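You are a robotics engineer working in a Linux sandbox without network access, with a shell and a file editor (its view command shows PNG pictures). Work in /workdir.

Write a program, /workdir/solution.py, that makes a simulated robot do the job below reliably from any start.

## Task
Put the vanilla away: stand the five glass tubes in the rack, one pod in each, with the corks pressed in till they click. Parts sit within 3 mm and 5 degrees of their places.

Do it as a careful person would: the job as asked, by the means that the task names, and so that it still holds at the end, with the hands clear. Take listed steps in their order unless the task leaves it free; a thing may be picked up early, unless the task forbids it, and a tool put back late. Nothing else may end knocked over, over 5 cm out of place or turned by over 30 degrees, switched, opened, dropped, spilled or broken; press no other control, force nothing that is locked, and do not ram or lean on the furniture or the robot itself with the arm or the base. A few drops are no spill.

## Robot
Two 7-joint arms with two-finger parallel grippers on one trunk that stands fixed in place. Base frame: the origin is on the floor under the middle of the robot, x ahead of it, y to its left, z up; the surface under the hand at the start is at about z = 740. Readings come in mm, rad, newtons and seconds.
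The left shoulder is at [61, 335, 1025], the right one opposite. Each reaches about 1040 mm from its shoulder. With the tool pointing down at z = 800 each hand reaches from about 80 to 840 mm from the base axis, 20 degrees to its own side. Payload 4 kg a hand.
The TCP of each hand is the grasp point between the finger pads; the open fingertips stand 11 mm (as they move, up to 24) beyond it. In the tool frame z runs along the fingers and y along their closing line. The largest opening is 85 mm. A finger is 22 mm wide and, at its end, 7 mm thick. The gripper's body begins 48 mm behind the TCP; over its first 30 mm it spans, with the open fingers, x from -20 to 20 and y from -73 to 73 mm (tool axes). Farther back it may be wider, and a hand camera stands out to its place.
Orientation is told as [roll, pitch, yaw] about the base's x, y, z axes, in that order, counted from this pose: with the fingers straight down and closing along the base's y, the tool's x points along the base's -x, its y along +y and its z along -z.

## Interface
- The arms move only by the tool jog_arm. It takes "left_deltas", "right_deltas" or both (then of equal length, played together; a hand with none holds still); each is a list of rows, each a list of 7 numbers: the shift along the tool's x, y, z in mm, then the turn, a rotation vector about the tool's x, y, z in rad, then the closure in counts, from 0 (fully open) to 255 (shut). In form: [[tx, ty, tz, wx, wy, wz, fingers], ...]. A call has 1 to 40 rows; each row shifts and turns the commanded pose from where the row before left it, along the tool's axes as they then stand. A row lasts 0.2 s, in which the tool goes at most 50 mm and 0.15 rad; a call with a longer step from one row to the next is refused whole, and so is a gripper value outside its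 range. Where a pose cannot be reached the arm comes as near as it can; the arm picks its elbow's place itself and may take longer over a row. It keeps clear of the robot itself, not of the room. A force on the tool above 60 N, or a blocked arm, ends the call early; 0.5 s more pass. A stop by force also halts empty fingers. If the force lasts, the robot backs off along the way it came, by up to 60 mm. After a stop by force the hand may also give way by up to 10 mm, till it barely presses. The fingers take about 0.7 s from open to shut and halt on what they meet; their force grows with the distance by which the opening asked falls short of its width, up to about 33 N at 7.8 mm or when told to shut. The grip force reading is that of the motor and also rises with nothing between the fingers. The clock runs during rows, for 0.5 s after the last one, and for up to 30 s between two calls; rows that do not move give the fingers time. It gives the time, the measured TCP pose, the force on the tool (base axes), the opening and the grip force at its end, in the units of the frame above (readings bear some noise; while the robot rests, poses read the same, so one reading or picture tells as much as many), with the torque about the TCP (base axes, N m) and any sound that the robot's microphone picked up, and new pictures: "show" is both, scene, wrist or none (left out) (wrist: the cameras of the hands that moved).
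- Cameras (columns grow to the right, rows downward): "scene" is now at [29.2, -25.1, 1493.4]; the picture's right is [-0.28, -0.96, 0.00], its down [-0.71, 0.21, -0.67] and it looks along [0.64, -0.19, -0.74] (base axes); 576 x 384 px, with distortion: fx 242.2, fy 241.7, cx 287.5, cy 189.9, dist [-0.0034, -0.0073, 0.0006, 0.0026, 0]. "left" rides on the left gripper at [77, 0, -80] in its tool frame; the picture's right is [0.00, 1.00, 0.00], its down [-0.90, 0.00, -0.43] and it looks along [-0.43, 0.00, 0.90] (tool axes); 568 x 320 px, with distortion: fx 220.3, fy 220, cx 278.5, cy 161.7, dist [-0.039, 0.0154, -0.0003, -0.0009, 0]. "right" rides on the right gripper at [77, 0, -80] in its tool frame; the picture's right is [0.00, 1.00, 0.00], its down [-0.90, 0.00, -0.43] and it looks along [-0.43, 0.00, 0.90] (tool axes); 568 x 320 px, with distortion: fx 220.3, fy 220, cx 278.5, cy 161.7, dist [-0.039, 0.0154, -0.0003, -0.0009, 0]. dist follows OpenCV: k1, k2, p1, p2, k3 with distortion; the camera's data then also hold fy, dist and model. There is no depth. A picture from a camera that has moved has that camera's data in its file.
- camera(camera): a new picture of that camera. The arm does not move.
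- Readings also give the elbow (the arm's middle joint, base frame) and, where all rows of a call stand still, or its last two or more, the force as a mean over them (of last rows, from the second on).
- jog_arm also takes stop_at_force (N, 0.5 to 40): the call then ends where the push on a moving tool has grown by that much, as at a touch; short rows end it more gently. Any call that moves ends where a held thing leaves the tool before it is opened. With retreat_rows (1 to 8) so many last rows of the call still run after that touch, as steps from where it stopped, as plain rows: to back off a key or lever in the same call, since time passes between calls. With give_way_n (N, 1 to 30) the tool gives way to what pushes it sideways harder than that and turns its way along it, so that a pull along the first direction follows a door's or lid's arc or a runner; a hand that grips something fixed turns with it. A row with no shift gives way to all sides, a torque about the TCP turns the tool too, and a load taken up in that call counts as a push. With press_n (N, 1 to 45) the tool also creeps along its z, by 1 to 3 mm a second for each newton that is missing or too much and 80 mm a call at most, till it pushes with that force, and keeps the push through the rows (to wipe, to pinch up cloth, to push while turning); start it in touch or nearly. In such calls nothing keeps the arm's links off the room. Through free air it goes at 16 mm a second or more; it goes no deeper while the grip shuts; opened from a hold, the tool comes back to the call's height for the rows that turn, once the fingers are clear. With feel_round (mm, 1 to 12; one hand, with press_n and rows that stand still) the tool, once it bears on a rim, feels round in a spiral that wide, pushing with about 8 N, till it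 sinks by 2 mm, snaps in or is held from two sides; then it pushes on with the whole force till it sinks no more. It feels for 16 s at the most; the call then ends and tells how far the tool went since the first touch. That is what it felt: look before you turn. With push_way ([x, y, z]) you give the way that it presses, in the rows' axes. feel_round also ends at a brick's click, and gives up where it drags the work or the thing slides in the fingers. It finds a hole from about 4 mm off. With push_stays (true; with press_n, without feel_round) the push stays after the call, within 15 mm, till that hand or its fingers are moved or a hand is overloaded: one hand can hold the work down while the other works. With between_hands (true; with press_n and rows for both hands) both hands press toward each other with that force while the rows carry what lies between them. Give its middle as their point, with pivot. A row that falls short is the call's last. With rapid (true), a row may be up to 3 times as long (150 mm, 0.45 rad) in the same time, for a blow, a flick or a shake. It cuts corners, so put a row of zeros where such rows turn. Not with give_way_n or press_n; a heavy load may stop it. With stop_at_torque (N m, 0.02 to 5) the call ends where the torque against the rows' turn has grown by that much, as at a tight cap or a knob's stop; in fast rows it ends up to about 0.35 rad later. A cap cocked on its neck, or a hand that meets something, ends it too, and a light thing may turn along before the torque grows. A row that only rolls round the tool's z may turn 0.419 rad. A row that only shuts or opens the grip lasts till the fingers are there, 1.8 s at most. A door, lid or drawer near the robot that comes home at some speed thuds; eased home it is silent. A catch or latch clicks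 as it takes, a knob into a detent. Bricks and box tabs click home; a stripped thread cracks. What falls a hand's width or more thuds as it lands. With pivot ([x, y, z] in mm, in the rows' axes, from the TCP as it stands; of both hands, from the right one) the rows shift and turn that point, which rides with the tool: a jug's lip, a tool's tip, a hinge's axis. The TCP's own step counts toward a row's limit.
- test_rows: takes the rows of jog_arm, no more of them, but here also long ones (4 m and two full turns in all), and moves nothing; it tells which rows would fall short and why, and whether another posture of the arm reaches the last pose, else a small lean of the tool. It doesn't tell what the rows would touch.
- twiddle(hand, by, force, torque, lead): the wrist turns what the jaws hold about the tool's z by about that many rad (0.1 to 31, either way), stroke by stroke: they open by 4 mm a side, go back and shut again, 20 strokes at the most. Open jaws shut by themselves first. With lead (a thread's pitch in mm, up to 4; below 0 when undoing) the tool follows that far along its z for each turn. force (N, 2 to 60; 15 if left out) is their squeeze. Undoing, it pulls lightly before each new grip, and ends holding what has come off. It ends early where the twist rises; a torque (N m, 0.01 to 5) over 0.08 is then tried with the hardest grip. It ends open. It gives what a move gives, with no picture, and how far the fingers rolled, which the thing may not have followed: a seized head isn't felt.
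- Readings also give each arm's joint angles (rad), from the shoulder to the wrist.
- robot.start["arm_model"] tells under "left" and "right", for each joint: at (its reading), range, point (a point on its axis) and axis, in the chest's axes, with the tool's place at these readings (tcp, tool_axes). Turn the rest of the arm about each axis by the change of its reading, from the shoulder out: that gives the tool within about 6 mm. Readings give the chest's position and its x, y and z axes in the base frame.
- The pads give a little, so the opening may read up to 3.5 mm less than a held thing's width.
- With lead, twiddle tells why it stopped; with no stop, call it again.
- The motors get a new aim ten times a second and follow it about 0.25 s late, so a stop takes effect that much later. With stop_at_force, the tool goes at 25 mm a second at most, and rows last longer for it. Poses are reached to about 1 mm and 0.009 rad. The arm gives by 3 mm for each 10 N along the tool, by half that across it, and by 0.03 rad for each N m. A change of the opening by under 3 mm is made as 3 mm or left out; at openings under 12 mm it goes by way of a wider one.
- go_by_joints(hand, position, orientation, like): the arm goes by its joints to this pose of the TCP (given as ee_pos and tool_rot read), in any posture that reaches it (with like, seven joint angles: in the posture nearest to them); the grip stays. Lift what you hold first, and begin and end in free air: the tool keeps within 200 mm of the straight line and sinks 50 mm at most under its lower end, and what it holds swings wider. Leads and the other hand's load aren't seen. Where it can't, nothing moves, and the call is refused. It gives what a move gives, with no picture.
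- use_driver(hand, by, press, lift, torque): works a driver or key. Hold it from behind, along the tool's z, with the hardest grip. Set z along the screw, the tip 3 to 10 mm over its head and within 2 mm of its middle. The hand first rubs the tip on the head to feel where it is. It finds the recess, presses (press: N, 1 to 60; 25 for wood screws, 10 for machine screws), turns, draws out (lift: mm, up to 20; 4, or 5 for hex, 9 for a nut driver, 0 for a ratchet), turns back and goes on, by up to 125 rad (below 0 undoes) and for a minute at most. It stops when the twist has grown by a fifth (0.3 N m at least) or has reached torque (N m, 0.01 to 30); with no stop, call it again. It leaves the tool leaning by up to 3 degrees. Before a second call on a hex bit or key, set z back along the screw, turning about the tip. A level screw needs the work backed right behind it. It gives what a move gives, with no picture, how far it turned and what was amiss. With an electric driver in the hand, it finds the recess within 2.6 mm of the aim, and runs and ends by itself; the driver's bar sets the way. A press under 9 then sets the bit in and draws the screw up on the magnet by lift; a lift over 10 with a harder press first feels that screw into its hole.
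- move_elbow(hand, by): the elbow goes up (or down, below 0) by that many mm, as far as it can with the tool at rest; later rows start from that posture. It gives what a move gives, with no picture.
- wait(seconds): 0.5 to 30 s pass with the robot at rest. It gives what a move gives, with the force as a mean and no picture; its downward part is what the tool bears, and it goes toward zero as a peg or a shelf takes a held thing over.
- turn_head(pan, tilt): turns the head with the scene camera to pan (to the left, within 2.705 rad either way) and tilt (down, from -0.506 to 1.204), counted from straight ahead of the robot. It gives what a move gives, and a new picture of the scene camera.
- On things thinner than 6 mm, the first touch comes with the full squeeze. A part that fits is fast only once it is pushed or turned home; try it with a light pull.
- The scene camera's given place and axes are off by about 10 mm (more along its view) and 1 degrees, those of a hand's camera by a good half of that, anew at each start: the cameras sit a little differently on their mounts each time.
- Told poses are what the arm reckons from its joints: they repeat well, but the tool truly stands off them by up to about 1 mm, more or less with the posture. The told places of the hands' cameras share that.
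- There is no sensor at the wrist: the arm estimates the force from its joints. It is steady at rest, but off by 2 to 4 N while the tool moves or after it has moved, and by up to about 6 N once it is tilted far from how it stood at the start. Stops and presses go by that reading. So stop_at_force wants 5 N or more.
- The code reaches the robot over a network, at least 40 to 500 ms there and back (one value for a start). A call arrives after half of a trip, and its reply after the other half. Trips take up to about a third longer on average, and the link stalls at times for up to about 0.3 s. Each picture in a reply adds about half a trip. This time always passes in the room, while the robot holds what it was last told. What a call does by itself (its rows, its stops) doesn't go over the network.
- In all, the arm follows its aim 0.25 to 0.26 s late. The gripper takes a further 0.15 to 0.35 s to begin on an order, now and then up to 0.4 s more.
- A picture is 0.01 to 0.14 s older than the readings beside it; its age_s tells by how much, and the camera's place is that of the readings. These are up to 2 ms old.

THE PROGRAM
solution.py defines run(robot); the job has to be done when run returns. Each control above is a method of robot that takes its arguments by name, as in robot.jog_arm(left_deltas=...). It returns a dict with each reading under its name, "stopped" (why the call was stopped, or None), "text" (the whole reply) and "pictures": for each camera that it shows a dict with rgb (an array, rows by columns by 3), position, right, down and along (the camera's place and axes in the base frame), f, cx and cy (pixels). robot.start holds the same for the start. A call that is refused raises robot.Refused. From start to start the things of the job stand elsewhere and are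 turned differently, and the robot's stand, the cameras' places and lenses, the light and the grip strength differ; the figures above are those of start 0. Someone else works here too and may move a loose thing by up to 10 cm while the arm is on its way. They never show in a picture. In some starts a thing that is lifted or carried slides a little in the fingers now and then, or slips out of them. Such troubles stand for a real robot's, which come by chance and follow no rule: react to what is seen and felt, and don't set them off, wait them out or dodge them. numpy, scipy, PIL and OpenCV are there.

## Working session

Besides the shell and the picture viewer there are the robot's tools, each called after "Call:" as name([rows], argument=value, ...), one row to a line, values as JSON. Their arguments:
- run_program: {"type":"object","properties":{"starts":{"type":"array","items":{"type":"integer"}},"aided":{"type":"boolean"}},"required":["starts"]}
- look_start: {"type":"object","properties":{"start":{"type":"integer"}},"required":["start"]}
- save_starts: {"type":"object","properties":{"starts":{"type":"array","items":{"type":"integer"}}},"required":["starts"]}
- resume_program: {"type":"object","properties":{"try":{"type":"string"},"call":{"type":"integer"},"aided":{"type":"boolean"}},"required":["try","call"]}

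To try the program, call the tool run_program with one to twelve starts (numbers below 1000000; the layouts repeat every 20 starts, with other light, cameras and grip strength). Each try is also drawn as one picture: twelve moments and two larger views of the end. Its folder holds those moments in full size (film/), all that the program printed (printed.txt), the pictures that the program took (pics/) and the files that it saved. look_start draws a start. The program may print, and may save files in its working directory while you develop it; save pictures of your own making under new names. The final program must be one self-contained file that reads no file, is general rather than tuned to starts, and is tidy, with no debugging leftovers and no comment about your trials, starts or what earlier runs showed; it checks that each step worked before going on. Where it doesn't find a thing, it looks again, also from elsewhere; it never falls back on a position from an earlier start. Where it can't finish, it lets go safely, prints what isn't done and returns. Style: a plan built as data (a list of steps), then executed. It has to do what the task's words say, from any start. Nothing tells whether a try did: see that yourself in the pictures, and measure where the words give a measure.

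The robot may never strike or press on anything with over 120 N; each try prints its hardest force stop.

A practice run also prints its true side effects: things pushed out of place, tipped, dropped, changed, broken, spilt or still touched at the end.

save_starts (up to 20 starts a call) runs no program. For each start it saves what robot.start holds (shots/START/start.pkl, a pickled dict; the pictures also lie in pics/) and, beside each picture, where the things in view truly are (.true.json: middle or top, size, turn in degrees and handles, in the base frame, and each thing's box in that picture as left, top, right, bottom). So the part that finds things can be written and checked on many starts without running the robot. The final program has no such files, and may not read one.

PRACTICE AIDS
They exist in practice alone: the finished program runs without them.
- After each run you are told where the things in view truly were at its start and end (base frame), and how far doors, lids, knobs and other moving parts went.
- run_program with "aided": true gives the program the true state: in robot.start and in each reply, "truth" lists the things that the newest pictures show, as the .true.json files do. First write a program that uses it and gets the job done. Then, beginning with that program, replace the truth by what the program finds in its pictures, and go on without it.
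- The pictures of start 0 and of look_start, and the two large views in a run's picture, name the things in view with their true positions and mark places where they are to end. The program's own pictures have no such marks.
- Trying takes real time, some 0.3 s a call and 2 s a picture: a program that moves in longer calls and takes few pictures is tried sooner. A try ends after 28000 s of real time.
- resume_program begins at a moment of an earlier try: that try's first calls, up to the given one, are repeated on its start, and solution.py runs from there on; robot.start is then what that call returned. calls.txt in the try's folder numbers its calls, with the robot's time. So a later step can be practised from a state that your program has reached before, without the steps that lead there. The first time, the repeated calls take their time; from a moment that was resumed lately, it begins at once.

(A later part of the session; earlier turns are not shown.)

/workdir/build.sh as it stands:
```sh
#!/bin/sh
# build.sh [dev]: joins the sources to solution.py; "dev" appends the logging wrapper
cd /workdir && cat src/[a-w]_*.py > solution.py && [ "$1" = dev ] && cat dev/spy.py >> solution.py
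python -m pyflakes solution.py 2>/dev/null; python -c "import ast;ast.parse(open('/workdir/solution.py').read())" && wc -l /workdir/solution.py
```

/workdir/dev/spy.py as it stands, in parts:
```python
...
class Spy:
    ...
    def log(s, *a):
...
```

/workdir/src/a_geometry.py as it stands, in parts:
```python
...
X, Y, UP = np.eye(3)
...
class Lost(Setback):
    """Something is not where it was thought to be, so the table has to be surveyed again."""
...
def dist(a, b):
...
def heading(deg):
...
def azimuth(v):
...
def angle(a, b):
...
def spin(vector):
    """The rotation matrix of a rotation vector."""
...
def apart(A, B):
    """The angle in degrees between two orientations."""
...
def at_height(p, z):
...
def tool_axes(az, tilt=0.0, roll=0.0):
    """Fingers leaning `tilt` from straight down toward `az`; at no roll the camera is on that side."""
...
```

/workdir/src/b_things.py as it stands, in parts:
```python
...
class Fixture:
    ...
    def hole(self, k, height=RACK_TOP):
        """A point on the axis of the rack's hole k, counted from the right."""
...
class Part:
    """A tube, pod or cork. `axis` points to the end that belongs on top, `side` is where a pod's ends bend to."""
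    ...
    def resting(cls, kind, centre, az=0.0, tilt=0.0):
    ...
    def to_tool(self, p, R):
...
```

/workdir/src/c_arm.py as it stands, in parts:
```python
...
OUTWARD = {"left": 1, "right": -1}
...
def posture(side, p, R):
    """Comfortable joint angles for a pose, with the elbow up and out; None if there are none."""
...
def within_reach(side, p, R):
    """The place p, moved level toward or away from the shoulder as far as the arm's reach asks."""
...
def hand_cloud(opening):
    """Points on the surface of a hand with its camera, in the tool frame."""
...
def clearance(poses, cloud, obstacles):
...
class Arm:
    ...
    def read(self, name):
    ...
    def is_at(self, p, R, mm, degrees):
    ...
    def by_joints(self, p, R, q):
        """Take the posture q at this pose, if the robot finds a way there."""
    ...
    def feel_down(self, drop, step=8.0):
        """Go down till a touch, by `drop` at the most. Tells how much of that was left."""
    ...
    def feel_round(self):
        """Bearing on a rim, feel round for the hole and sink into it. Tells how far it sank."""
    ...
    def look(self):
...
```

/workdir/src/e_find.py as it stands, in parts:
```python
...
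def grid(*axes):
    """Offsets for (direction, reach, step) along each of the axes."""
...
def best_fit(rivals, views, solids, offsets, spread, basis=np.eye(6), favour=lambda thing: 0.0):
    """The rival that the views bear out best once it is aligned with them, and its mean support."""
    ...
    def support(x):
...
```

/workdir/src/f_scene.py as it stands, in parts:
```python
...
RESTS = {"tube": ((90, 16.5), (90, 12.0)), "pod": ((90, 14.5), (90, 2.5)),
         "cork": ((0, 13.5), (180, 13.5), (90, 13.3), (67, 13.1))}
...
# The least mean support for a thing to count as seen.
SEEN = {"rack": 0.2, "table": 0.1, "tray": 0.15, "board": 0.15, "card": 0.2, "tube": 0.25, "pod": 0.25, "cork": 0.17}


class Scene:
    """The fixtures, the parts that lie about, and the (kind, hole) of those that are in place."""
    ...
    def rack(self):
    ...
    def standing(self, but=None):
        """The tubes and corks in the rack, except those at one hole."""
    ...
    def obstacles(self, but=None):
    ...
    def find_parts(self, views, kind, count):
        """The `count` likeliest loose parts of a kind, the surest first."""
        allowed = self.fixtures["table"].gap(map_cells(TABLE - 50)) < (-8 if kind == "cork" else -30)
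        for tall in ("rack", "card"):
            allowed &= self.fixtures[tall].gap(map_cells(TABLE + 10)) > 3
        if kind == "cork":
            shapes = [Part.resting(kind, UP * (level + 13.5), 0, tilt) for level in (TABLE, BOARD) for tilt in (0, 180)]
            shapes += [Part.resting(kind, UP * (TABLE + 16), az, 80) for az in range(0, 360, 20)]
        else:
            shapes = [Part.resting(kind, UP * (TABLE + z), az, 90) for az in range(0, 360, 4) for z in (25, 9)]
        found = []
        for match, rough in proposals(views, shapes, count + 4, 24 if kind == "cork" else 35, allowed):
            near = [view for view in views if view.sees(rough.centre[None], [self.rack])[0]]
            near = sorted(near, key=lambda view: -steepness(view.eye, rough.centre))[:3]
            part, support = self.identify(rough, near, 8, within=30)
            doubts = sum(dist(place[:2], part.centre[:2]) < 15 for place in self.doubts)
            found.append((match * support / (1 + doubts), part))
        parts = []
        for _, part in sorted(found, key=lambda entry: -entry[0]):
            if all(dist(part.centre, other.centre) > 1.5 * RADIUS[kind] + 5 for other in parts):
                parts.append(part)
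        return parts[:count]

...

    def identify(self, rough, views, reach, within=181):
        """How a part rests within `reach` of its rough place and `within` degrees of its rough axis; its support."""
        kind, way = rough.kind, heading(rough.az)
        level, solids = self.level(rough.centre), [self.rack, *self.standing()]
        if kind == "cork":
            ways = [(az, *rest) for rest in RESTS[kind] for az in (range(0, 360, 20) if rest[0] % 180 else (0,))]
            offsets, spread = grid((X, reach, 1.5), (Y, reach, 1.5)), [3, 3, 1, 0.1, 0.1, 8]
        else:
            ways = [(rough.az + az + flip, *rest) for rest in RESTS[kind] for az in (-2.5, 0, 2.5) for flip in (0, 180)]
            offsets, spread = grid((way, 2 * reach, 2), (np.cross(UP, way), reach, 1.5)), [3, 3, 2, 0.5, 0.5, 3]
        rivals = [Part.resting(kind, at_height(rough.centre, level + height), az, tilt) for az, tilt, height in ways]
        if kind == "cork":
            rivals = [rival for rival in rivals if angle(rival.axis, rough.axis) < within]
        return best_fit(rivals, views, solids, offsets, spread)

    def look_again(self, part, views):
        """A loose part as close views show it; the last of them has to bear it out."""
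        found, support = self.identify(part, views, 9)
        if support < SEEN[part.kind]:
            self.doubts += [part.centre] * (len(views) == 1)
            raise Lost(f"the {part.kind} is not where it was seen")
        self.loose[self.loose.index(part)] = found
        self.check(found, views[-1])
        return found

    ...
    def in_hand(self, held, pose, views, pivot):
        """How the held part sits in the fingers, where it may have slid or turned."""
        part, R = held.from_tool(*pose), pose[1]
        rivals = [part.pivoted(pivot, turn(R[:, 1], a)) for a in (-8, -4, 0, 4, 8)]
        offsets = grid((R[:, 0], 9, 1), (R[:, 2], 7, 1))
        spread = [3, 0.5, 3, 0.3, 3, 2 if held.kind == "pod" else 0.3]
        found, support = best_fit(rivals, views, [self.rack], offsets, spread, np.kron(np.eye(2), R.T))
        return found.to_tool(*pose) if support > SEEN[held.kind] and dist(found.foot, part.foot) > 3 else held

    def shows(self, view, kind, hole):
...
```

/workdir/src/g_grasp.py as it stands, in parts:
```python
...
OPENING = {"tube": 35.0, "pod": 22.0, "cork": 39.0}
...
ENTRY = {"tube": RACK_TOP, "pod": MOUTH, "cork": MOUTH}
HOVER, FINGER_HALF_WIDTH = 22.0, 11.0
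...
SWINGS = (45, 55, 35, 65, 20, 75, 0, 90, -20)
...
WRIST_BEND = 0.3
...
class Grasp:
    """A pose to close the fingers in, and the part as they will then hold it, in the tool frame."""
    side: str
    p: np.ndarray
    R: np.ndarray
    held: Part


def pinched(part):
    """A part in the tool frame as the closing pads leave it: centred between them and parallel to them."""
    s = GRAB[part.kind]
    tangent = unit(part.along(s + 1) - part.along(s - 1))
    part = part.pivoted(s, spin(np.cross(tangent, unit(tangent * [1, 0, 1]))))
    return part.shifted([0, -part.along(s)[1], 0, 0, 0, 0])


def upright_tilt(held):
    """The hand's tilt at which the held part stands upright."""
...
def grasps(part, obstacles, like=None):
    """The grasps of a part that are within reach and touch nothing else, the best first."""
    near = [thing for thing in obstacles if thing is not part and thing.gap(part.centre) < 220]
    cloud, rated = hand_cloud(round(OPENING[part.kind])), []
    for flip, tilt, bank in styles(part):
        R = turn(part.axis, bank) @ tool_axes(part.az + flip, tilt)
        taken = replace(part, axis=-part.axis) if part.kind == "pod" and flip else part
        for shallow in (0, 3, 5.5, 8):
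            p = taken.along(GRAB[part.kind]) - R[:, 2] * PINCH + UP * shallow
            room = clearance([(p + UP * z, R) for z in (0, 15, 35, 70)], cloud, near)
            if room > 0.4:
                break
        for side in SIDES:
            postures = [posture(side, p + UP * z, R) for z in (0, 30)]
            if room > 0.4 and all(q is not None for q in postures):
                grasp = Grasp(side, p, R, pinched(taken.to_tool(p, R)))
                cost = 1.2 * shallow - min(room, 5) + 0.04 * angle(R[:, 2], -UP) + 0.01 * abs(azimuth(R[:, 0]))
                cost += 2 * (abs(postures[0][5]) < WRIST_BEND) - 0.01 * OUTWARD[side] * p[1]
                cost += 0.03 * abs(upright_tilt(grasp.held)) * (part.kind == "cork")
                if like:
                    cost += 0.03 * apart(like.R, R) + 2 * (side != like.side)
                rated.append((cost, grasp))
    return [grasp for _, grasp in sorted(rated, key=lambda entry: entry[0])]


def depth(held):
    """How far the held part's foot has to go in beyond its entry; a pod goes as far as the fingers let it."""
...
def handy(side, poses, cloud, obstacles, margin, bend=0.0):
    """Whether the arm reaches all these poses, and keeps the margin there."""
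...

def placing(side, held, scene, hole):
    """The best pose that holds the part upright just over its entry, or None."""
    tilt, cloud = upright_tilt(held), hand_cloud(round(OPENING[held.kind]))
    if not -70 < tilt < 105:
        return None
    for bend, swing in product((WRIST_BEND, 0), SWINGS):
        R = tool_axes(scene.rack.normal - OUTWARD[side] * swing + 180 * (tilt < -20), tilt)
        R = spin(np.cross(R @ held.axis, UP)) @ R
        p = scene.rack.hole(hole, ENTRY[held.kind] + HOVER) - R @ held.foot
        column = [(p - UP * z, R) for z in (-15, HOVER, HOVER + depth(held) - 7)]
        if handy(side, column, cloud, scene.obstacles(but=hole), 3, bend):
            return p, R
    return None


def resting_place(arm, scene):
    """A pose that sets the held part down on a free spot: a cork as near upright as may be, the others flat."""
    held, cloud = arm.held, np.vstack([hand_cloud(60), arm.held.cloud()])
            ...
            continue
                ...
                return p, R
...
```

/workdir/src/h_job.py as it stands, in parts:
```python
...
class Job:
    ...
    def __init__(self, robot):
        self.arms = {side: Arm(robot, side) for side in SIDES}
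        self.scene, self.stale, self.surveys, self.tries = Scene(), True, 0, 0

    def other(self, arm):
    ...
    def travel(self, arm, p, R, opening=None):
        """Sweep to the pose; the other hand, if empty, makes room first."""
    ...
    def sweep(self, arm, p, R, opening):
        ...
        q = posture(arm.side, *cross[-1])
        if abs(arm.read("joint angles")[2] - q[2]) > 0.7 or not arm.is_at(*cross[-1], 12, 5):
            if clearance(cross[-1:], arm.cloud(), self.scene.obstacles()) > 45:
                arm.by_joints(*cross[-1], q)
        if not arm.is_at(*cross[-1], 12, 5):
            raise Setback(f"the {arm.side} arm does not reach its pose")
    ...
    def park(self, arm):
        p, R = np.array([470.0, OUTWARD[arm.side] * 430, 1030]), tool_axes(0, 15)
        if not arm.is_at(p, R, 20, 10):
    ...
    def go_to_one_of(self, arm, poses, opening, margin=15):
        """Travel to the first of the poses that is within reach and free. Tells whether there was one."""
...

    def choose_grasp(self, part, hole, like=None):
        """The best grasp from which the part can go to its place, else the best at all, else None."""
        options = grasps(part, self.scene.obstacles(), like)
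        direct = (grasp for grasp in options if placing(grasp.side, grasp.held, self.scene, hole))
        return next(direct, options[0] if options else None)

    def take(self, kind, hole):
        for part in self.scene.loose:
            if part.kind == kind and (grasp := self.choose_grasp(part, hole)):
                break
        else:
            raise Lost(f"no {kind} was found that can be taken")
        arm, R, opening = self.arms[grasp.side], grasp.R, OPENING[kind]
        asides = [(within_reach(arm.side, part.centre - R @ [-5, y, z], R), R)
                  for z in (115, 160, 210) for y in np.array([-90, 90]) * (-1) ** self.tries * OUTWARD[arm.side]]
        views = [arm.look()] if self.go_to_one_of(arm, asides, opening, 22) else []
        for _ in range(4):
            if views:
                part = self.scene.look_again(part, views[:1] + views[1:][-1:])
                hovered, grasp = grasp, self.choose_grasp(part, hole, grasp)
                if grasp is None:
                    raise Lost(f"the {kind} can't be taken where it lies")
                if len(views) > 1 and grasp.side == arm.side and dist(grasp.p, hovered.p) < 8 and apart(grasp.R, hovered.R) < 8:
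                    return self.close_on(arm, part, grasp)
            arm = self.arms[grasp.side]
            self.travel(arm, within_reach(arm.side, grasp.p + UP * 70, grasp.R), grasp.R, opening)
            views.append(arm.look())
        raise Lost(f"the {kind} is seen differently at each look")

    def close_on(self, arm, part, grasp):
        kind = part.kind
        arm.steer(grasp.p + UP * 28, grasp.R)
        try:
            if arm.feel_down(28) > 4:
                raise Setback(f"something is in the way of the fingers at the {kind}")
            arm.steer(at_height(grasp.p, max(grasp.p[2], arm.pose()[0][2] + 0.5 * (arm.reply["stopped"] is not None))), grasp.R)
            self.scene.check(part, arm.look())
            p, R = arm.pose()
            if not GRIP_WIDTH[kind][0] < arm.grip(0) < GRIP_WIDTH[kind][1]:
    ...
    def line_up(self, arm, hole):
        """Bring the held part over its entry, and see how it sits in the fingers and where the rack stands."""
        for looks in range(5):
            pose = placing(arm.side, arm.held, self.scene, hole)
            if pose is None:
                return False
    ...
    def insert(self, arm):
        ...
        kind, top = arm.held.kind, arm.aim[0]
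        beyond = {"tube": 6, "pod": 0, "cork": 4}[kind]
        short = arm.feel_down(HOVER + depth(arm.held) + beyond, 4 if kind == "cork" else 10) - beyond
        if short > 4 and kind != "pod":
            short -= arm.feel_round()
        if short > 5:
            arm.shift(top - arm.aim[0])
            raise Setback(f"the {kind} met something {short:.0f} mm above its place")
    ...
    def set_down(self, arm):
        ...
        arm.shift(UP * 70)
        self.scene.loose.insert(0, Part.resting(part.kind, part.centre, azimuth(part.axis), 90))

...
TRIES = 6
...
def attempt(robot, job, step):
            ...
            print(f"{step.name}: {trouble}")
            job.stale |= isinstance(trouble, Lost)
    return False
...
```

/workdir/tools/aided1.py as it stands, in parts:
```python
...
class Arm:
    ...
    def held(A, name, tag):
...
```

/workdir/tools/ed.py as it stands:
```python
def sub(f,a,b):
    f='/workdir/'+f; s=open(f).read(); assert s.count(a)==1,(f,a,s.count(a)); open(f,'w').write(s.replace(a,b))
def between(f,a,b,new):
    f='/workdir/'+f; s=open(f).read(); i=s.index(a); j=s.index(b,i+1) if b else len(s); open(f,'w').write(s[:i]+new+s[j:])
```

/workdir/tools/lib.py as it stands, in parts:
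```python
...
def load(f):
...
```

```bash
cd /workdir && cat > /tmp/e.py <<'EOF'
exec(open('/workdir/tools/ed.py').read())
# identification keeps to the way a cork was seen to rest unless the new views speak clearly against it
between('src/f_scene.py','    def identify(self','    def look_again','''    def identify(self, rough, views, reach, bias):
        """How a part rests within `reach` of its rough place, and its mean support.

        A cork that rests otherwise than thought has to fit better by `bias`.
        """
        kind, way = rough.kind, heading(rough.az)
        level, solids = self.level(rough.centre), [self.rack, *self.standing()]
        if kind == "cork":
            ways = [(az, *rest) for rest in RESTS[kind] for az in (range(0, 360, 20) if rest[0] % 180 else (0,))]
            offsets, spread = grid((X, reach, 1.5), (Y, reach, 1.5)), [3, 3, 1, 0.1, 0.1, 8]
        else:
            ways = [(rough.az + az + flip, *rest) for rest in RESTS[kind] for az in (-2.5, 0, 2.5) for flip in (0, 180)]
            offsets, spread = grid((way, 2 * reach, 2), (np.cross(UP, way), reach, 1.5)), [3, 3, 2, 0.5, 0.5, 3]

        def favour(rival):
            return -bias if kind == "cork" and angle(rival.axis, rough.axis) > 30 else 0.0

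        rivals = [Part.resting(kind, at_height(rough.centre, level + height), az, tilt) for az, tilt, height in ways]
        rivals = [rival for rival in rivals if favour(rival) > -math.inf]
        return best_fit(rivals, views, solids, offsets, spread, favour=favour)

''')
sub('src/f_scene.py',"self.identify(rough, near, 8, within=30)","self.identify(rough, near, 8, math.inf)")
sub('src/f_scene.py',"self.identify(part, views, 9)","self.identify(part, views, 9, 5 / len(views))")
sub('src/f_scene.py','''        return found.to_tool(*pose) if support > SEEN[held.kind] and dist(found.foot, part.foot) > 3 else held
''','''        slid = np.linalg.norm((found.foot - part.foot) * [1, 1, held.kind != "pod"])
        return found.to_tool(*pose) if support > SEEN["held"] and slid > 3 else held
''')
sub('src/f_scene.py','''SEEN = {"rack": 0.2, "table": 0.1, "tray": 0.15, "board": 0.15, "card": 0.2, "tube": 0.25, "pod": 0.25, "cork": 0.17}''','''SEEN = {"rack": 0.2, "table": 0.1, "tray": 0.15, "board": 0.15, "card": 0.2,
        "tube": 0.25, "pod": 0.25, "cork": 0.17, "held": 0.28}''')
# grasps
sub('src/g_grasp.py','''    held: Part


def pinched''','''    held: Part

    def hover(self):
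        return within_reach(self.side, self.p + UP * 70, self.R), self.R

    def is_like(self, other, mm, degrees):
        return self.side == other.side and dist(self.p, other.p) < mm and apart(self.R, other.R) < degrees


def pinched''')
sub('src/g_grasp.py','''            postures = [posture(side, p + UP * z, R) for z in (0, 30)]
            if room > 0.4 and all(q is not None for q in postures):
                grasp = Grasp(side, p, R, pinched(taken.to_tool(p, R)))
''','''            grasp = Grasp(side, p, R, pinched(taken.to_tool(p, R)))
            postures = [posture(side, *pose) for pose in ((p, R), (p + UP * 30, R), grasp.hover())]
            if room > 0.4 and all(q is not None for q in postures):
''')
between('src/g_grasp.py','def placing(','def resting_place','''def placing(side, held, scene, hole, swings=SWINGS, like=None):
    """The first handy pose that holds the part upright just over its entry, or None. Axes near `like` come first."""
    tilt, cloud = upright_tilt(held), hand_cloud(round(OPENING[held.kind]))
    if not -70 < tilt < 105:
        return None
    ways = [tool_axes(scene.rack.normal - OUTWARD[side] * swing + 180 * (tilt < -20), tilt) for swing in swings]
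    ways = [spin(np.cross(R @ held.axis, UP)) @ R for R in ways]
    familiar = [(0, R) for R in ways if like is not None and apart(R, like) < 9]
    for bend, R in familiar + list(product((WRIST_BEND, 0), ways)):
        p = scene.rack.hole(hole, ENTRY[held.kind] + HOVER) - R @ held.foot
        column = [(p - UP * z, R) for z in (-15, HOVER, HOVER + depth(held) - 7)]
        if handy(side, column, cloud, scene.obstacles(but=hole), 3, bend):
            return p, R
    return None


''')
# job
sub('src/h_job.py',"        self.scene, self.stale, self.surveys, self.tries = Scene(), True, 0, 0\n","        self.scene, self.stale, self.surveys, self.tries, self.failed_grasps = Scene(), True, 0, 0, []\n")
sub('src/h_job.py','''        if abs(arm.read("joint angles")[2] - q[2]) > 0.7 or not arm.is_at(*cross[-1], 12, 5):
            if clearance(cross[-1:], arm.cloud(), self.scene.obstacles()) > 45:
                arm.by_joints(*cross[-1], q)
''','''        joints = arm.read("joint angles")
        if joints[1] < 0 or abs(joints[2] - q[2]) > 0.7 or not arm.is_at(*cross[-1], 12, 5):
            if clearance(cross[-1:], arm.cloud(), self.scene.obstacles()) > 45:
                arm.by_joints(*cross[-1], q)
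''')
sub('src/h_job.py',"np.array([470.0, OUTWARD[arm.side] * 430, 1030]), tool_axes(0, 15)","np.array([540.0, OUTWARD[arm.side] * 450, 1000]), tool_axes(0, 15)")
between('src/h_job.py','    def choose_grasp','    def close_on','''    def choose_grasp(self, part, hole, like=None):
        """The best grasp from which the part can go to its place, else the best at all, else None."""
        options = grasps(part, self.scene.obstacles(), like)
        options.sort(key=lambda grasp: sum(grasp.is_like(failed, 20, 5) for failed in self.failed_grasps))
        direct = (grasp for grasp in options if placing(grasp.side, grasp.held, self.scene, hole))
        return next(direct, options[0] if options else None)

    def take(self, kind, hole):
        """Pick up a part of this kind; gives the arm that holds it."""
        for part in self.scene.loose:
            if part.kind == kind and (grasp := self.choose_grasp(part, hole)):
                try:
                    return self.close_on(*self.approach(part, grasp, hole))
                except Setback as trouble:
                    self.failed_grasps += [grasp] * (not isinstance(trouble, Lost))
                    raise
        raise Lost(f"no {kind} was found that can be taken")

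    def approach(self, part, grasp, hole):
        """Look at the part from aside and from over its grasp, till the grasp stays the same. Gives part and grasp."""
        arm, R, opening = self.arms[grasp.side], grasp.R, OPENING[part.kind]
        first = OUTWARD[arm.side] * (-1) ** self.tries
        asides = [(within_reach(arm.side, part.centre - R @ [-5, way * y, z], R), R)
                  for y, z in ((135, 115), (90, 115), (135, 160), (135, 210)) for way in (-first, first)]
        views = [arm.look()] if self.go_to_one_of(arm, asides, opening, 22) else []
        for _ in range(4):
            if views:
                part = self.scene.look_again(part, views[:1] + views[1:][-1:])
                hovered, grasp = grasp, self.choose_grasp(part, hole, grasp)
                if grasp is None:
                    raise Lost(f"the {part.kind} can't be taken where it lies")
                if len(views) > 1 and grasp.is_like(hovered, 8, 8):
                    return part, grasp
            self.travel(self.arms[grasp.side], *grasp.hover(), opening)
            views.append(self.arms[grasp.side].look())
        raise Lost(f"the {part.kind} is seen differently at each look")

''')
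sub('src/h_job.py','''    def close_on(self, arm, part, grasp):
        kind = part.kind
''','''    def close_on(self, part, grasp):
        arm, kind = self.arms[grasp.side], part.kind
''')
sub('src/h_job.py','''        for looks in range(5):
            pose = placing(arm.side, arm.held, self.scene, hole)
''','''        swings = np.roll(SWINGS, -(self.tries // 2))
        for looks in range(5):
            pose = placing(arm.side, arm.held, self.scene, hole, swings, arm.aim[1] if looks else None)
''')
sub('src/h_job.py','''        beyond = {"tube": 6, "pod": 0, "cork": 4}[kind]
        short = arm.feel_down(HOVER + depth(arm.held) + beyond, 4 if kind == "cork" else 10) - beyond
        if short > 4 and kind != "pod":
            short -= arm.feel_round()
        if short > 5:
''','''        beyond = {"tube": 6, "pod": 2, "cork": 4}[kind]
        short = arm.feel_down(HOVER + depth(arm.held) + beyond, 4 if kind == "cork" else 10) - beyond
        if short > 4:
            short = arm.feel_down(short + beyond, 3) - beyond if kind == "pod" else short - arm.feel_round()
        if short > 5:
''')
sub('src/h_job.py',"Part.resting(part.kind, part.centre, azimuth(part.axis), 90))","Part.resting(part.kind, part.centre, azimuth(part.axis), 90 * (part.axis[2] < 0.9)))")
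sub('src/h_job.py',"job.stale |= isinstance(trouble, Lost)","job.stale |= isinstance(trouble, Lost) or job.tries == TRIES // 2")
EOF
python /tmp/e.py; ./build.sh dev; cat tools/dry.py
```

```text
1529 /workdir/solution.py
# kinematic dry run of the job with the vision replaced by the truth
import sys,os,warnings; warnings.simplefilter('ignore')
exec(open('/workdir/tools/lib.py').read())
import fake
def main(n):
    F=fake.Fake(n); d=dict(truth=F.T)
    def parts(): 
        out=[]
        for P in true_parts(d):
            Q=tp(P)
            if Q.kind=='cork' and Q.axis[2]>.99: Q=Part.resting('cork',Q.centre)
            out.append(Q)
        return out
    rack=true_rack(d); P0=parts()
    def mid(kind):
        Q=[P for P in P0 if P.kind==kind]; return at_height(np.mean([P.centre for P in Q],0),TABLE),Q[0].az
    c,a=mid('pod'); fx=dict(rack=rack,table=Fixture('table',np.array([min(450,min(P.centre[0] for P in P0)-15)+350,0,TABLE]),0),tray=Fixture('tray',*mid('tube')),board=Fixture('board',c-heading(a)*41,a),card=Fixture('card',rack.centre+X*215,0))
    Arm.look=lambda s: 1
    Scene.guesses=lambda s,v,k:[rack]
    globals()['calibrate']=lambda l,r:(np.zeros(6),rack,.5)
    def ts(s,v,h): s.fixtures.update(fx); s.loose=[P for P in parts() if P.centre[2]<790]
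    Scene.take_stock=ts
    Scene.look_again=lambda s,p,v:p
    Scene.check=Scene.follow_rack=lambda s,*a:None
    Scene.in_hand=lambda s,h,*a:h
    Scene.shows=lambda *a:True
    class V: 
        side='left'
        def remount(s,m): pass
    Arm.look=lambda s: V()
    fd=FD; lg=[]
    def feel(s,drop,step=8):
        if drop==23: s.heard='snap'; fd(s,15); return 8
        if s.held:
            r=fd(s,drop-4); q=s.read('joint angles'); lg.append(f"{s.held.kind[0]}{s.side[0]} t{upright_tilt(s.held):.0f} sw{-OUTWARD[s.side]*(azimuth(s.aim[1][:,2])-rack.normal):.0f} q6={q[5]:.1f}"); return r
        r=fd(s,drop); lg.append(f"[{azimuth(s.aim[1][:,0]):.0f},{angle(s.aim[1][:,2],-UP):.0f},{s.read('joint angles')[5]:.1f}]"); return r
    Arm.feel_down=feel
    gj=F.go_by_joints; cnt=[0]
    def g(**k): cnt[0]+=1; return gj(**k)
    F.go_by_joints=g
    ja=F.jog_arm
    def j(**k):
        h='left' if 'left_deltas' in k else 'right'
        if k[h+'_deltas'][-1][6]==255 and h not in F.held and F.cmd[h][0][2]>850: k[h+'_deltas'][-1][6]=254
        return ja(**k)
    F.jog_arm=j
    t=time.time(); run(F); print(n,'sim %.0f'%F.t,'cpu %.0f'%(time.time()-t),'joints',cnt[0],' '.join(lg))
FD=Arm.feel_down
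for n in map(int,sys.argv[1:]): main(n)
```

```bash
cd /workdir && cat > /tmp/e.py <<'EOF'
exec(open('/workdir/tools/ed.py').read())
sub('src/h_job.py','''                except Setback as trouble:
                    self.failed_grasps += [grasp] * (not isinstance(trouble, Lost))
''','''                except Setback:
                    self.failed_grasps.append(grasp)
''')
EOF
python /tmp/e.py; ./build.sh dev; (timeout 560 python tools/dry.py 0 1 2 3 4 5 6 7 8 9 > /tmp/d1.txt 2>&1 &  timeout 560 python tools/dry.py 10 11 12 13 14 15 16 17 18 19 > /tmp/d2.txt 2>&1; wait); cat /tmp/d1.txt /tmp/d2.txt | cut -c1-150
```

```text
1529 /workdir/solution.py
All five tubes are filled and corked.
0 sim 484 cpu 26 joints 10 [-7,0,1.1] tl t90 sw45 q6=-1.5 [-7,0,1.0] tl t90 sw45 q6=-1.6 [-7,0,1.0] tl t90 sw45 q6=-1.7 [-7,0,1.0] tl t90 sw45 q6=-1.7
All five tubes are filled and corked.
1 sim 484 cpu 24 joints 9 [-2,0,1.1] tl t90 sw45 q6=-1.7 [-2,0,0.8] tl t90 sw45 q6=-1.8 [-2,0,0.8] tl t90 sw45 q6=-1.8 [-2,0,0.8] tl t90 sw55 q6=-1.3 
All five tubes are filled and corked.
2 sim 477 cpu 24 joints 7 [-1,0,1.2] tl t90 sw45 q6=-1.3 [-1,0,1.1] tl t90 sw45 q6=-1.2 [-1,0,1.0] tl t90 sw45 q6=-1.0 [-1,0,1.0] tl t90 sw45 q6=-0.8 
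All five tubes are filled and corked.
3 sim 477 cpu 25 joints 8 [6,0,0.9] tl t90 sw45 q6=-1.5 [6,0,0.9] tl t90 sw45 q6=-1.5 [6,0,0.9] tl t90 sw45 q6=-1.5 [6,0,1.0] tl t90 sw45 q6=-1.5 [6,0
All five tubes are filled and corked.
4 sim 492 cpu 25 joints 7 [0,0,1.1] tl t90 sw45 q6=-1.4 [0,0,1.0] tl t90 sw45 q6=-1.2 [0,0,1.0] tl t90 sw45 q6=-1.1 [0,0,0.9] tl t90 sw45 q6=-0.9 [-0,
All five tubes are filled and corked.
5 sim 491 cpu 25 joints 5 [11,0,1.2] tl t90 sw45 q6=-1.4 [11,0,1.2] tl t90 sw45 q6=-1.4 [11,0,1.2] tl t90 sw45 q6=-1.3 [11,0,1.2] tl t90 sw45 q6=-1.2 
All five tubes are filled and corked.
6 sim 482 cpu 25 joints 6 [8,0,1.0] tl t90 sw45 q6=-1.3 [8,0,0.9] tl t90 sw45 q6=-1.3 [8,0,0.9] tl t90 sw45 q6=-1.2 [8,0,1.0] tl t90 sw45 q6=-1.1 [8,0
stand a tube in hole 1: the tube met something 6 mm above its place
stand a tube in hole 1: the tube is seen differently at each look
stand a tube in hole 1: the left arm does not reach its pose
stand a tube in hole 1: the tube is seen differently at each look
stand a tube in hole 1: the left arm does not reach its pose
All five tubes are filled and corked.
7 sim 580 cpu 30 joints 10 [-4,0,1.2] tl t90 sw45 q6=0.5 tl t90 sw35 q6=-1.6 [-4,0,0.9] tl t90 sw45 q6=-1.1 [-4,0,0.8] tl t90 sw45 q6=-0.9 [-4,0,0.8] 
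All five tubes are filled and corked.
8 sim 474 cpu 24 joints 7 [1,0,0.9] tl t90 sw45 q6=-1.4 [1,0,0.9] tl t90 sw45 q6=-1.4 [1,0,0.9] tl t90 sw45 q6=-1.4 [1,0,0.9] tl t90 sw45 q6=-1.4 [1,0
All five tubes are filled and corked.
9 sim 484 cpu 26 joints 8 [-5,0,1.2] tl t90 sw45 q6=-1.6 [-5,0,1.1] tl t90 sw45 q6=-1.5 [-5,0,1.0] tl t90 sw45 q6=-1.5 [-5,0,1.0] tl t90 sw45 q6=-1.5 
All five tubes are filled and corked.
10 sim 486 cpu 30 joints 9 [9,0,1.0] tl t90 sw45 q6=-1.7 [9,0,0.8] tl t90 sw45 q6=-1.8 [9,0,0.9] tl t90 sw45 q6=-1.8 [9,0,0.9] tl t90 sw45 q6=-1.9 [9,
All five tubes are filled and corked.
11 sim 490 cpu 26 joints 10 [-4,0,1.1] tl t90 sw45 q6=-1.6 [-4,0,0.9] tl t90 sw45 q6=-1.6 [-4,0,0.9] tl t90 sw45 q6=-1.6 [-4,0,0.9] tl t90 sw45 q6=-1.
All five tubes are filled and corked.
12 sim 466 cpu 25 joints 7 [-12,0,1.1] tl t90 sw45 q6=-1.7 [-12,0,1.0] tl t90 sw45 q6=-1.7 [-12,0,0.9] tl t90 sw45 q6=-1.6 [-12,0,0.9] tl t90 sw45 q6=
All five tubes are filled and corked.
13 sim 509 cpu 27 joints 8 [7,0,1.1] tl t90 sw45 q6=-1.6 [7,0,1.0] tl t90 sw45 q6=-1.6 [7,0,1.0] tl t90 sw45 q6=-1.6 [7,0,1.1] tl t90 sw45 q6=-1.5 [7,
All five tubes are filled and corked.
14 sim 481 cpu 25 joints 7 [-6,0,1.2] tl t90 sw45 q6=-1.5 [-6,0,1.1] tl t90 sw45 q6=-1.3 [-6,0,1.0] tl t90 sw45 q6=-1.1 [-6,0,0.9] tl t90 sw45 q6=-0.9
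All five tubes are filled and corked.
15 sim 476 cpu 25 joints 9 [3,0,1.1] tl t90 sw45 q6=-1.4 [3,0,0.9] tl t90 sw45 q6=-1.5 [3,0,1.0] tl t90 sw45 q6=-1.5 [3,0,1.0] tl t90 sw45 q6=-1.6 [3,
All five tubes are filled and corked.
16 sim 489 cpu 25 joints 6 [6,0,1.2] tl t90 sw45 q6=-1.3 [6,0,1.2] tl t90 sw45 q6=-1.1 [6,0,1.1] tl t90 sw45 q6=-1.0 [6,0,1.1] tl t90 sw45 q6=-0.8 [6,
set a cork in tube 3: the cork had to be set down to be taken anew
set a cork in tube 4: the fingers did not close on a cork
All five tubes are filled and corked.
17 sim 520 cpu 31 joints 15 [-5,0,1.2] tl t90 sw45 q6=-1.7 [-5,0,0.9] tl t90 sw45 q6=-1.7 [-5,0,0.9] tl t90 sw45 q6=-1.8 [-5,0,0.9] tl t90 sw45 q6=-1.
All five tubes are filled and corked.
18 sim 495 cpu 26 joints 7 [-16,0,1.3] tl t90 sw45 q6=-1.6 [-16,0,1.1] tl t90 sw45 q6=-1.5 [-16,0,1.1] tl t90 sw45 q6=-1.3 [-16,0,1.0] tl t90 sw45 q6=
All five tubes are filled and corked.
19 sim 501 cpu 30 joints 11 [-4,0,0.9] tl t90 sw45 q6=-1.6 [-4,0,0.8] tl t90 sw45 q6=-1.7 [-4,0,0.8] tl t90 sw45 q6=-1.8 [-4,0,0.8] tl t90 sw45 q6=-1.
```

```bash
cd /workdir && cat > /tmp/v13.py <<'EOF'
import re,glob,pickle,numpy as np,collections
np.set_printoptions(suppress=True,precision=2,linewidth=200)
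st=pickle.load(open('shots/0/start.pkl','rb')); 
am=st['arm_model']['left']; print(am if isinstance(am,dict) and False else [j['range'] for j in am['joints']] if 'joints' in am else am)
D=collections.defaultdict(list); gj=collections.Counter()
for f in sorted(glob.glob('runs/011_*/log.txt')):
    for l in open(f):
        m=re.match(r'\s+(\d+) [\d.]+ (\w+) (\w) (\w*) .*F \[.*?\] (\[.*?\])',l)
        if m:
            D[m[4]].append((eval(m[5]),f,m[1])); gj[m[4]]+=m[2]=='go_'
for k,v in D.items():
    q=np.array([x[0] for x in v]); print(k,len(q),'joints',gj[k],'min',q.min(0),'max',q.max(0))
for k in ('insert','closeon','press'):
    for q,f,n in D[k]:
        if abs(q[4])>2.2 or abs(q[5])>1.93 or abs(q[6])>2.5 or abs(q[5])<0.15: print(k,q,f[5:16],n)
EOF
python /tmp/v13.py | cut -c1-260 | head -70; sed -n 1,200p tools/fake.py | head -80
```

```text
{'at': [0.12357, 0.34156, -0.53826, 1.3638, 0.17331, 1.48423, 2.49058], 'range': [[-3.05433, 3.05433], [-2.19911, 2.19911], [-3.05433, 3.05433], [0.03491, 2.53073], [-3.05433, 3.05433], [-2.04204, 2.04204], [-3.05433, 3.05433]], 'point': [[60.0, 330.0, -128.4]
survey 377 joints 41 min [-2.76 -0.69 -2.48  1.34 -0.74  0.56 -1.65] max [0.99 0.88 0.82 2.3  1.13 1.2  0.85]
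calibrate 238 joints 7 min [-0.83  0.42 -1.52  0.96 -0.08 -0.9  -1.98] max [0.55 0.99 0.08 2.38 1.35 1.31 1.03]
park 119 joints 20 min [-2.44 -0.39 -1.95  1.77 -2.28 -1.54 -2.31] max [0.85 0.96 1.54 1.85 2.58 1.19 2.59]
take 888 joints 23 min [-3.06 -0.96 -2.21  0.35 -2.59 -2.05 -2.35] max [1.45 1.49 1.11 2.53 2.28 2.05 2.05]
closeon 1386 joints 0 min [-1.32  0.41 -1.34  0.43 -1.68 -0.96 -2.52] max [ 0.51  1.41 -0.06  2.4   1.59  1.66  2.05]
lineup 934 joints 1 min [-1.17  0.44 -1.61  0.35 -1.95 -1.64 -2.36] max [1.49 1.71 0.62 2.4  2.02 1.65 2.74]
witness 593 joints 20 min [-1.32  0.21 -1.87  1.11 -0.18 -1.21 -0.06] max [0.76 1.41 0.1  2.33 2.62 1.43 2.78]
insert 545 joints 0 min [-1.36  0.42 -1.62  0.45 -1.94 -1.98 -0.65] max [1.31 2.13 0.38 2.5  2.08 1.61 2.58]
press 627 joints 0 min [-0.61  0.36 -1.69  1.17 -0.17  0.58 -0.66] max [ 0.26  1.04 -0.32  1.82  1.19  1.2   0.82]
setdown 8 joints 1 min [-0.61  0.53 -0.86  2.01 -0.85  0.34 -1.68] max [ 0.06  0.9   0.12  2.05  0.06  0.81 -0.86]
insert [-1.06, 1.84, -1.42, 2.08, 1.57, -0.01, 0.31] 011_start27 214
insert [-1.1, 2.0, -1.31, 2.05, 1.44, -0.05, 0.63] 011_start27 215
insert [-1.1, 2.0, -1.31, 2.05, 1.44, -0.05, 0.63] 011_start27 216
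insert [0.38, 1.12, -1.23, 1.0, -1.88, -1.13, 2.58] 011_start34 611
insert [0.38, 1.12, -1.22, 1.0, -1.88, -1.12, 2.56] 011_start34 612
insert [0.38, 1.12, -1.22, 1.01, -1.88, -1.11, 2.56] 011_start34 613
insert [0.35, 1.03, -1.26, 1.03, -1.94, -1.19, 2.58] 011_start34 614
insert [-1.24, 1.82, -1.45, 2.08, 1.19, 0.02, 0.7] 011_start35 369
insert [0.44, 1.3, -0.32, 2.29, 0.22, -1.95, 0.39] 011_start37 130
insert [0.5, 1.3, -0.28, 2.29, 0.12, -1.98, 0.31] 011_start39 161
insert [-1.36, 1.74, -1.3, 2.3, 0.92, -0.14, 1.0] 011_start39 422
closeon [-0.15, 0.81, -0.8, 2.09, 1.17, 0.84, -2.52] 011_start39 480
closeon [-0.15, 0.81, -0.8, 2.09, 1.17, 0.84, -2.52] 011_start39 481
closeon [-0.15, 0.81, -0.8, 2.09, 1.17, 0.84, -2.52] 011_start39 482
closeon [-0.15, 0.81, -0.8, 2.09, 1.17, 0.84, -2.52] 011_start39 484
# kinematic stand-in for dry runs of the motion code (no physics)
import sys, json, pickle, numpy as np, os
sys.path.insert(0,'/workdir/tools'); import kin
from scipy.spatial.transform import Rotation as Rot
R0=np.diag([-1.,1,-1])
class Refused(Exception): pass
class Fake:
    Refused=Refused
    def __init__(s,n):
        s.start=pickle.load(open(f'/workdir/shots/{n}/start.pkl','rb'))
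        s.T=json.load(open(f'/workdir/shots/{n}/pics/000_scene.true.json'))['things']; s.start['truth']=json.loads(json.dumps(s.T))
        s.q={h:np.array(s.start[h+'_joint angles']) for h in ('left','right')}; s.cmd={h:list(kin.fk(h,s.q[h])[:2]) for h in s.q}; s.w={h:85. for h in s.q}; s.t=0; s.held={}
        for h in s.q: s.cmd[h]=[np.array(s.start[h+'_ee_pos']),Rot.from_euler('xyz',s.start[h+'_tool_rot']).as_matrix()@R0]
    def rep(s):
        r={'stopped':None,'time_s':round(s.t,1),'text':'','pictures':{}}
        for h in s.q:
            P,R,pts,_=kin.fk(h,s.q[h])
            r.update({h+'_ee_pos':P.round(1).tolist(),h+'_tool_rot':Rot.from_matrix(R@R0).as_euler('xyz').tolist(),h+'_width':s.w[h],h+'_grasp_force':0,h+'_wrist_force':[0,0,0],h+'_joint angles':s.q[h].tolist(),h+'_elbow':pts[3].tolist()})
            if h in s.held:
                t,c,a=s.held[h]; c=P+R@c; a=R@a; t['centre']=c.round(1).tolist(); t['tilt']=round(np.degrees(np.arccos(np.clip(a[2],-1,1)))); t['foot_top_z']=[c[2],c[2]]; t['yaw']=np.degrees(np.arctan2(a[1],a[0]))-90
        r['truth']=json.loads(json.dumps(s.T)); return r
    def camera(s,camera): r=s.rep(); r['pictures']={camera:s.start['pictures'][camera]}; return r
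    def jog_arm(s,**kw):
        h='left' if 'left_deltas' in kw else 'right'; rows=kw[h+'_deltas']; assert 1<=len(rows)<=40
        for r in rows:
            assert np.linalg.norm(r[:3])<=50 and np.linalg.norm(r[3:6])<=.15,r
            p,R=s.cmd[h]; s.cmd[h]=[p+R@r[:3],R@Rot.from_rotvec(r[3:6]).as_matrix()]
            s.q[h]=kin.ik(h,*s.cmd[h],s.q[h],it=15)[0]; s.t+=.2
        s.t+=.6; w=85*(1-rows[-1][6]/255); p,R=s.cmd[h]
        if w==0 and h not in s.held:
            t=min(s.T,key=lambda t:np.linalg.norm(t['centre']-p)); a=np.radians([t['tilt'],t['yaw']+90])
            s.held[h]=(t,R.T@(t['centre']-p),R.T@[np.sin(a[0])*np.cos(a[1]),np.sin(a[0])*np.sin(a[1]),np.cos(a[0])]); s.w[h]=t['size'][0]
        if w>0:
            if h in s.held:
                t=s.held.pop(h)[0]; z={'g':838,'w':829,'c':920}[t['name'][0]]; t['centre'][2]=z; t['foot_top_z']=[z,z]
            s.w[h]=w
        r=s.rep()
        if h in s.held and s.held[h][0]['name'][0]=='c' and 850<s.held[h][0]['centre'][2]<915: r['heard']='snap'
        return r
    def go_by_joints(s,hand,position,orientation,like):
        s.cmd[hand]=[np.array(position),Rot.from_euler('xyz',orientation).as_matrix()@R0]; s.q[hand]=kin.ik(hand,*s.cmd[hand],like)[0]; s.t+=3; return s.rep()
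if __name__=='__main__':
    import runpy,warnings; warnings.simplefilter('ignore')
    os.makedirs('/tmp/fk',exist_ok=True); os.chdir('/tmp/fk')
    runpy.run_path('/workdir/solution.py')['run'](Fake(int(sys.argv[1])))
```

```bash
cd /workdir && ./build.sh dev
```

```text
1529 /workdir/solution.py
```

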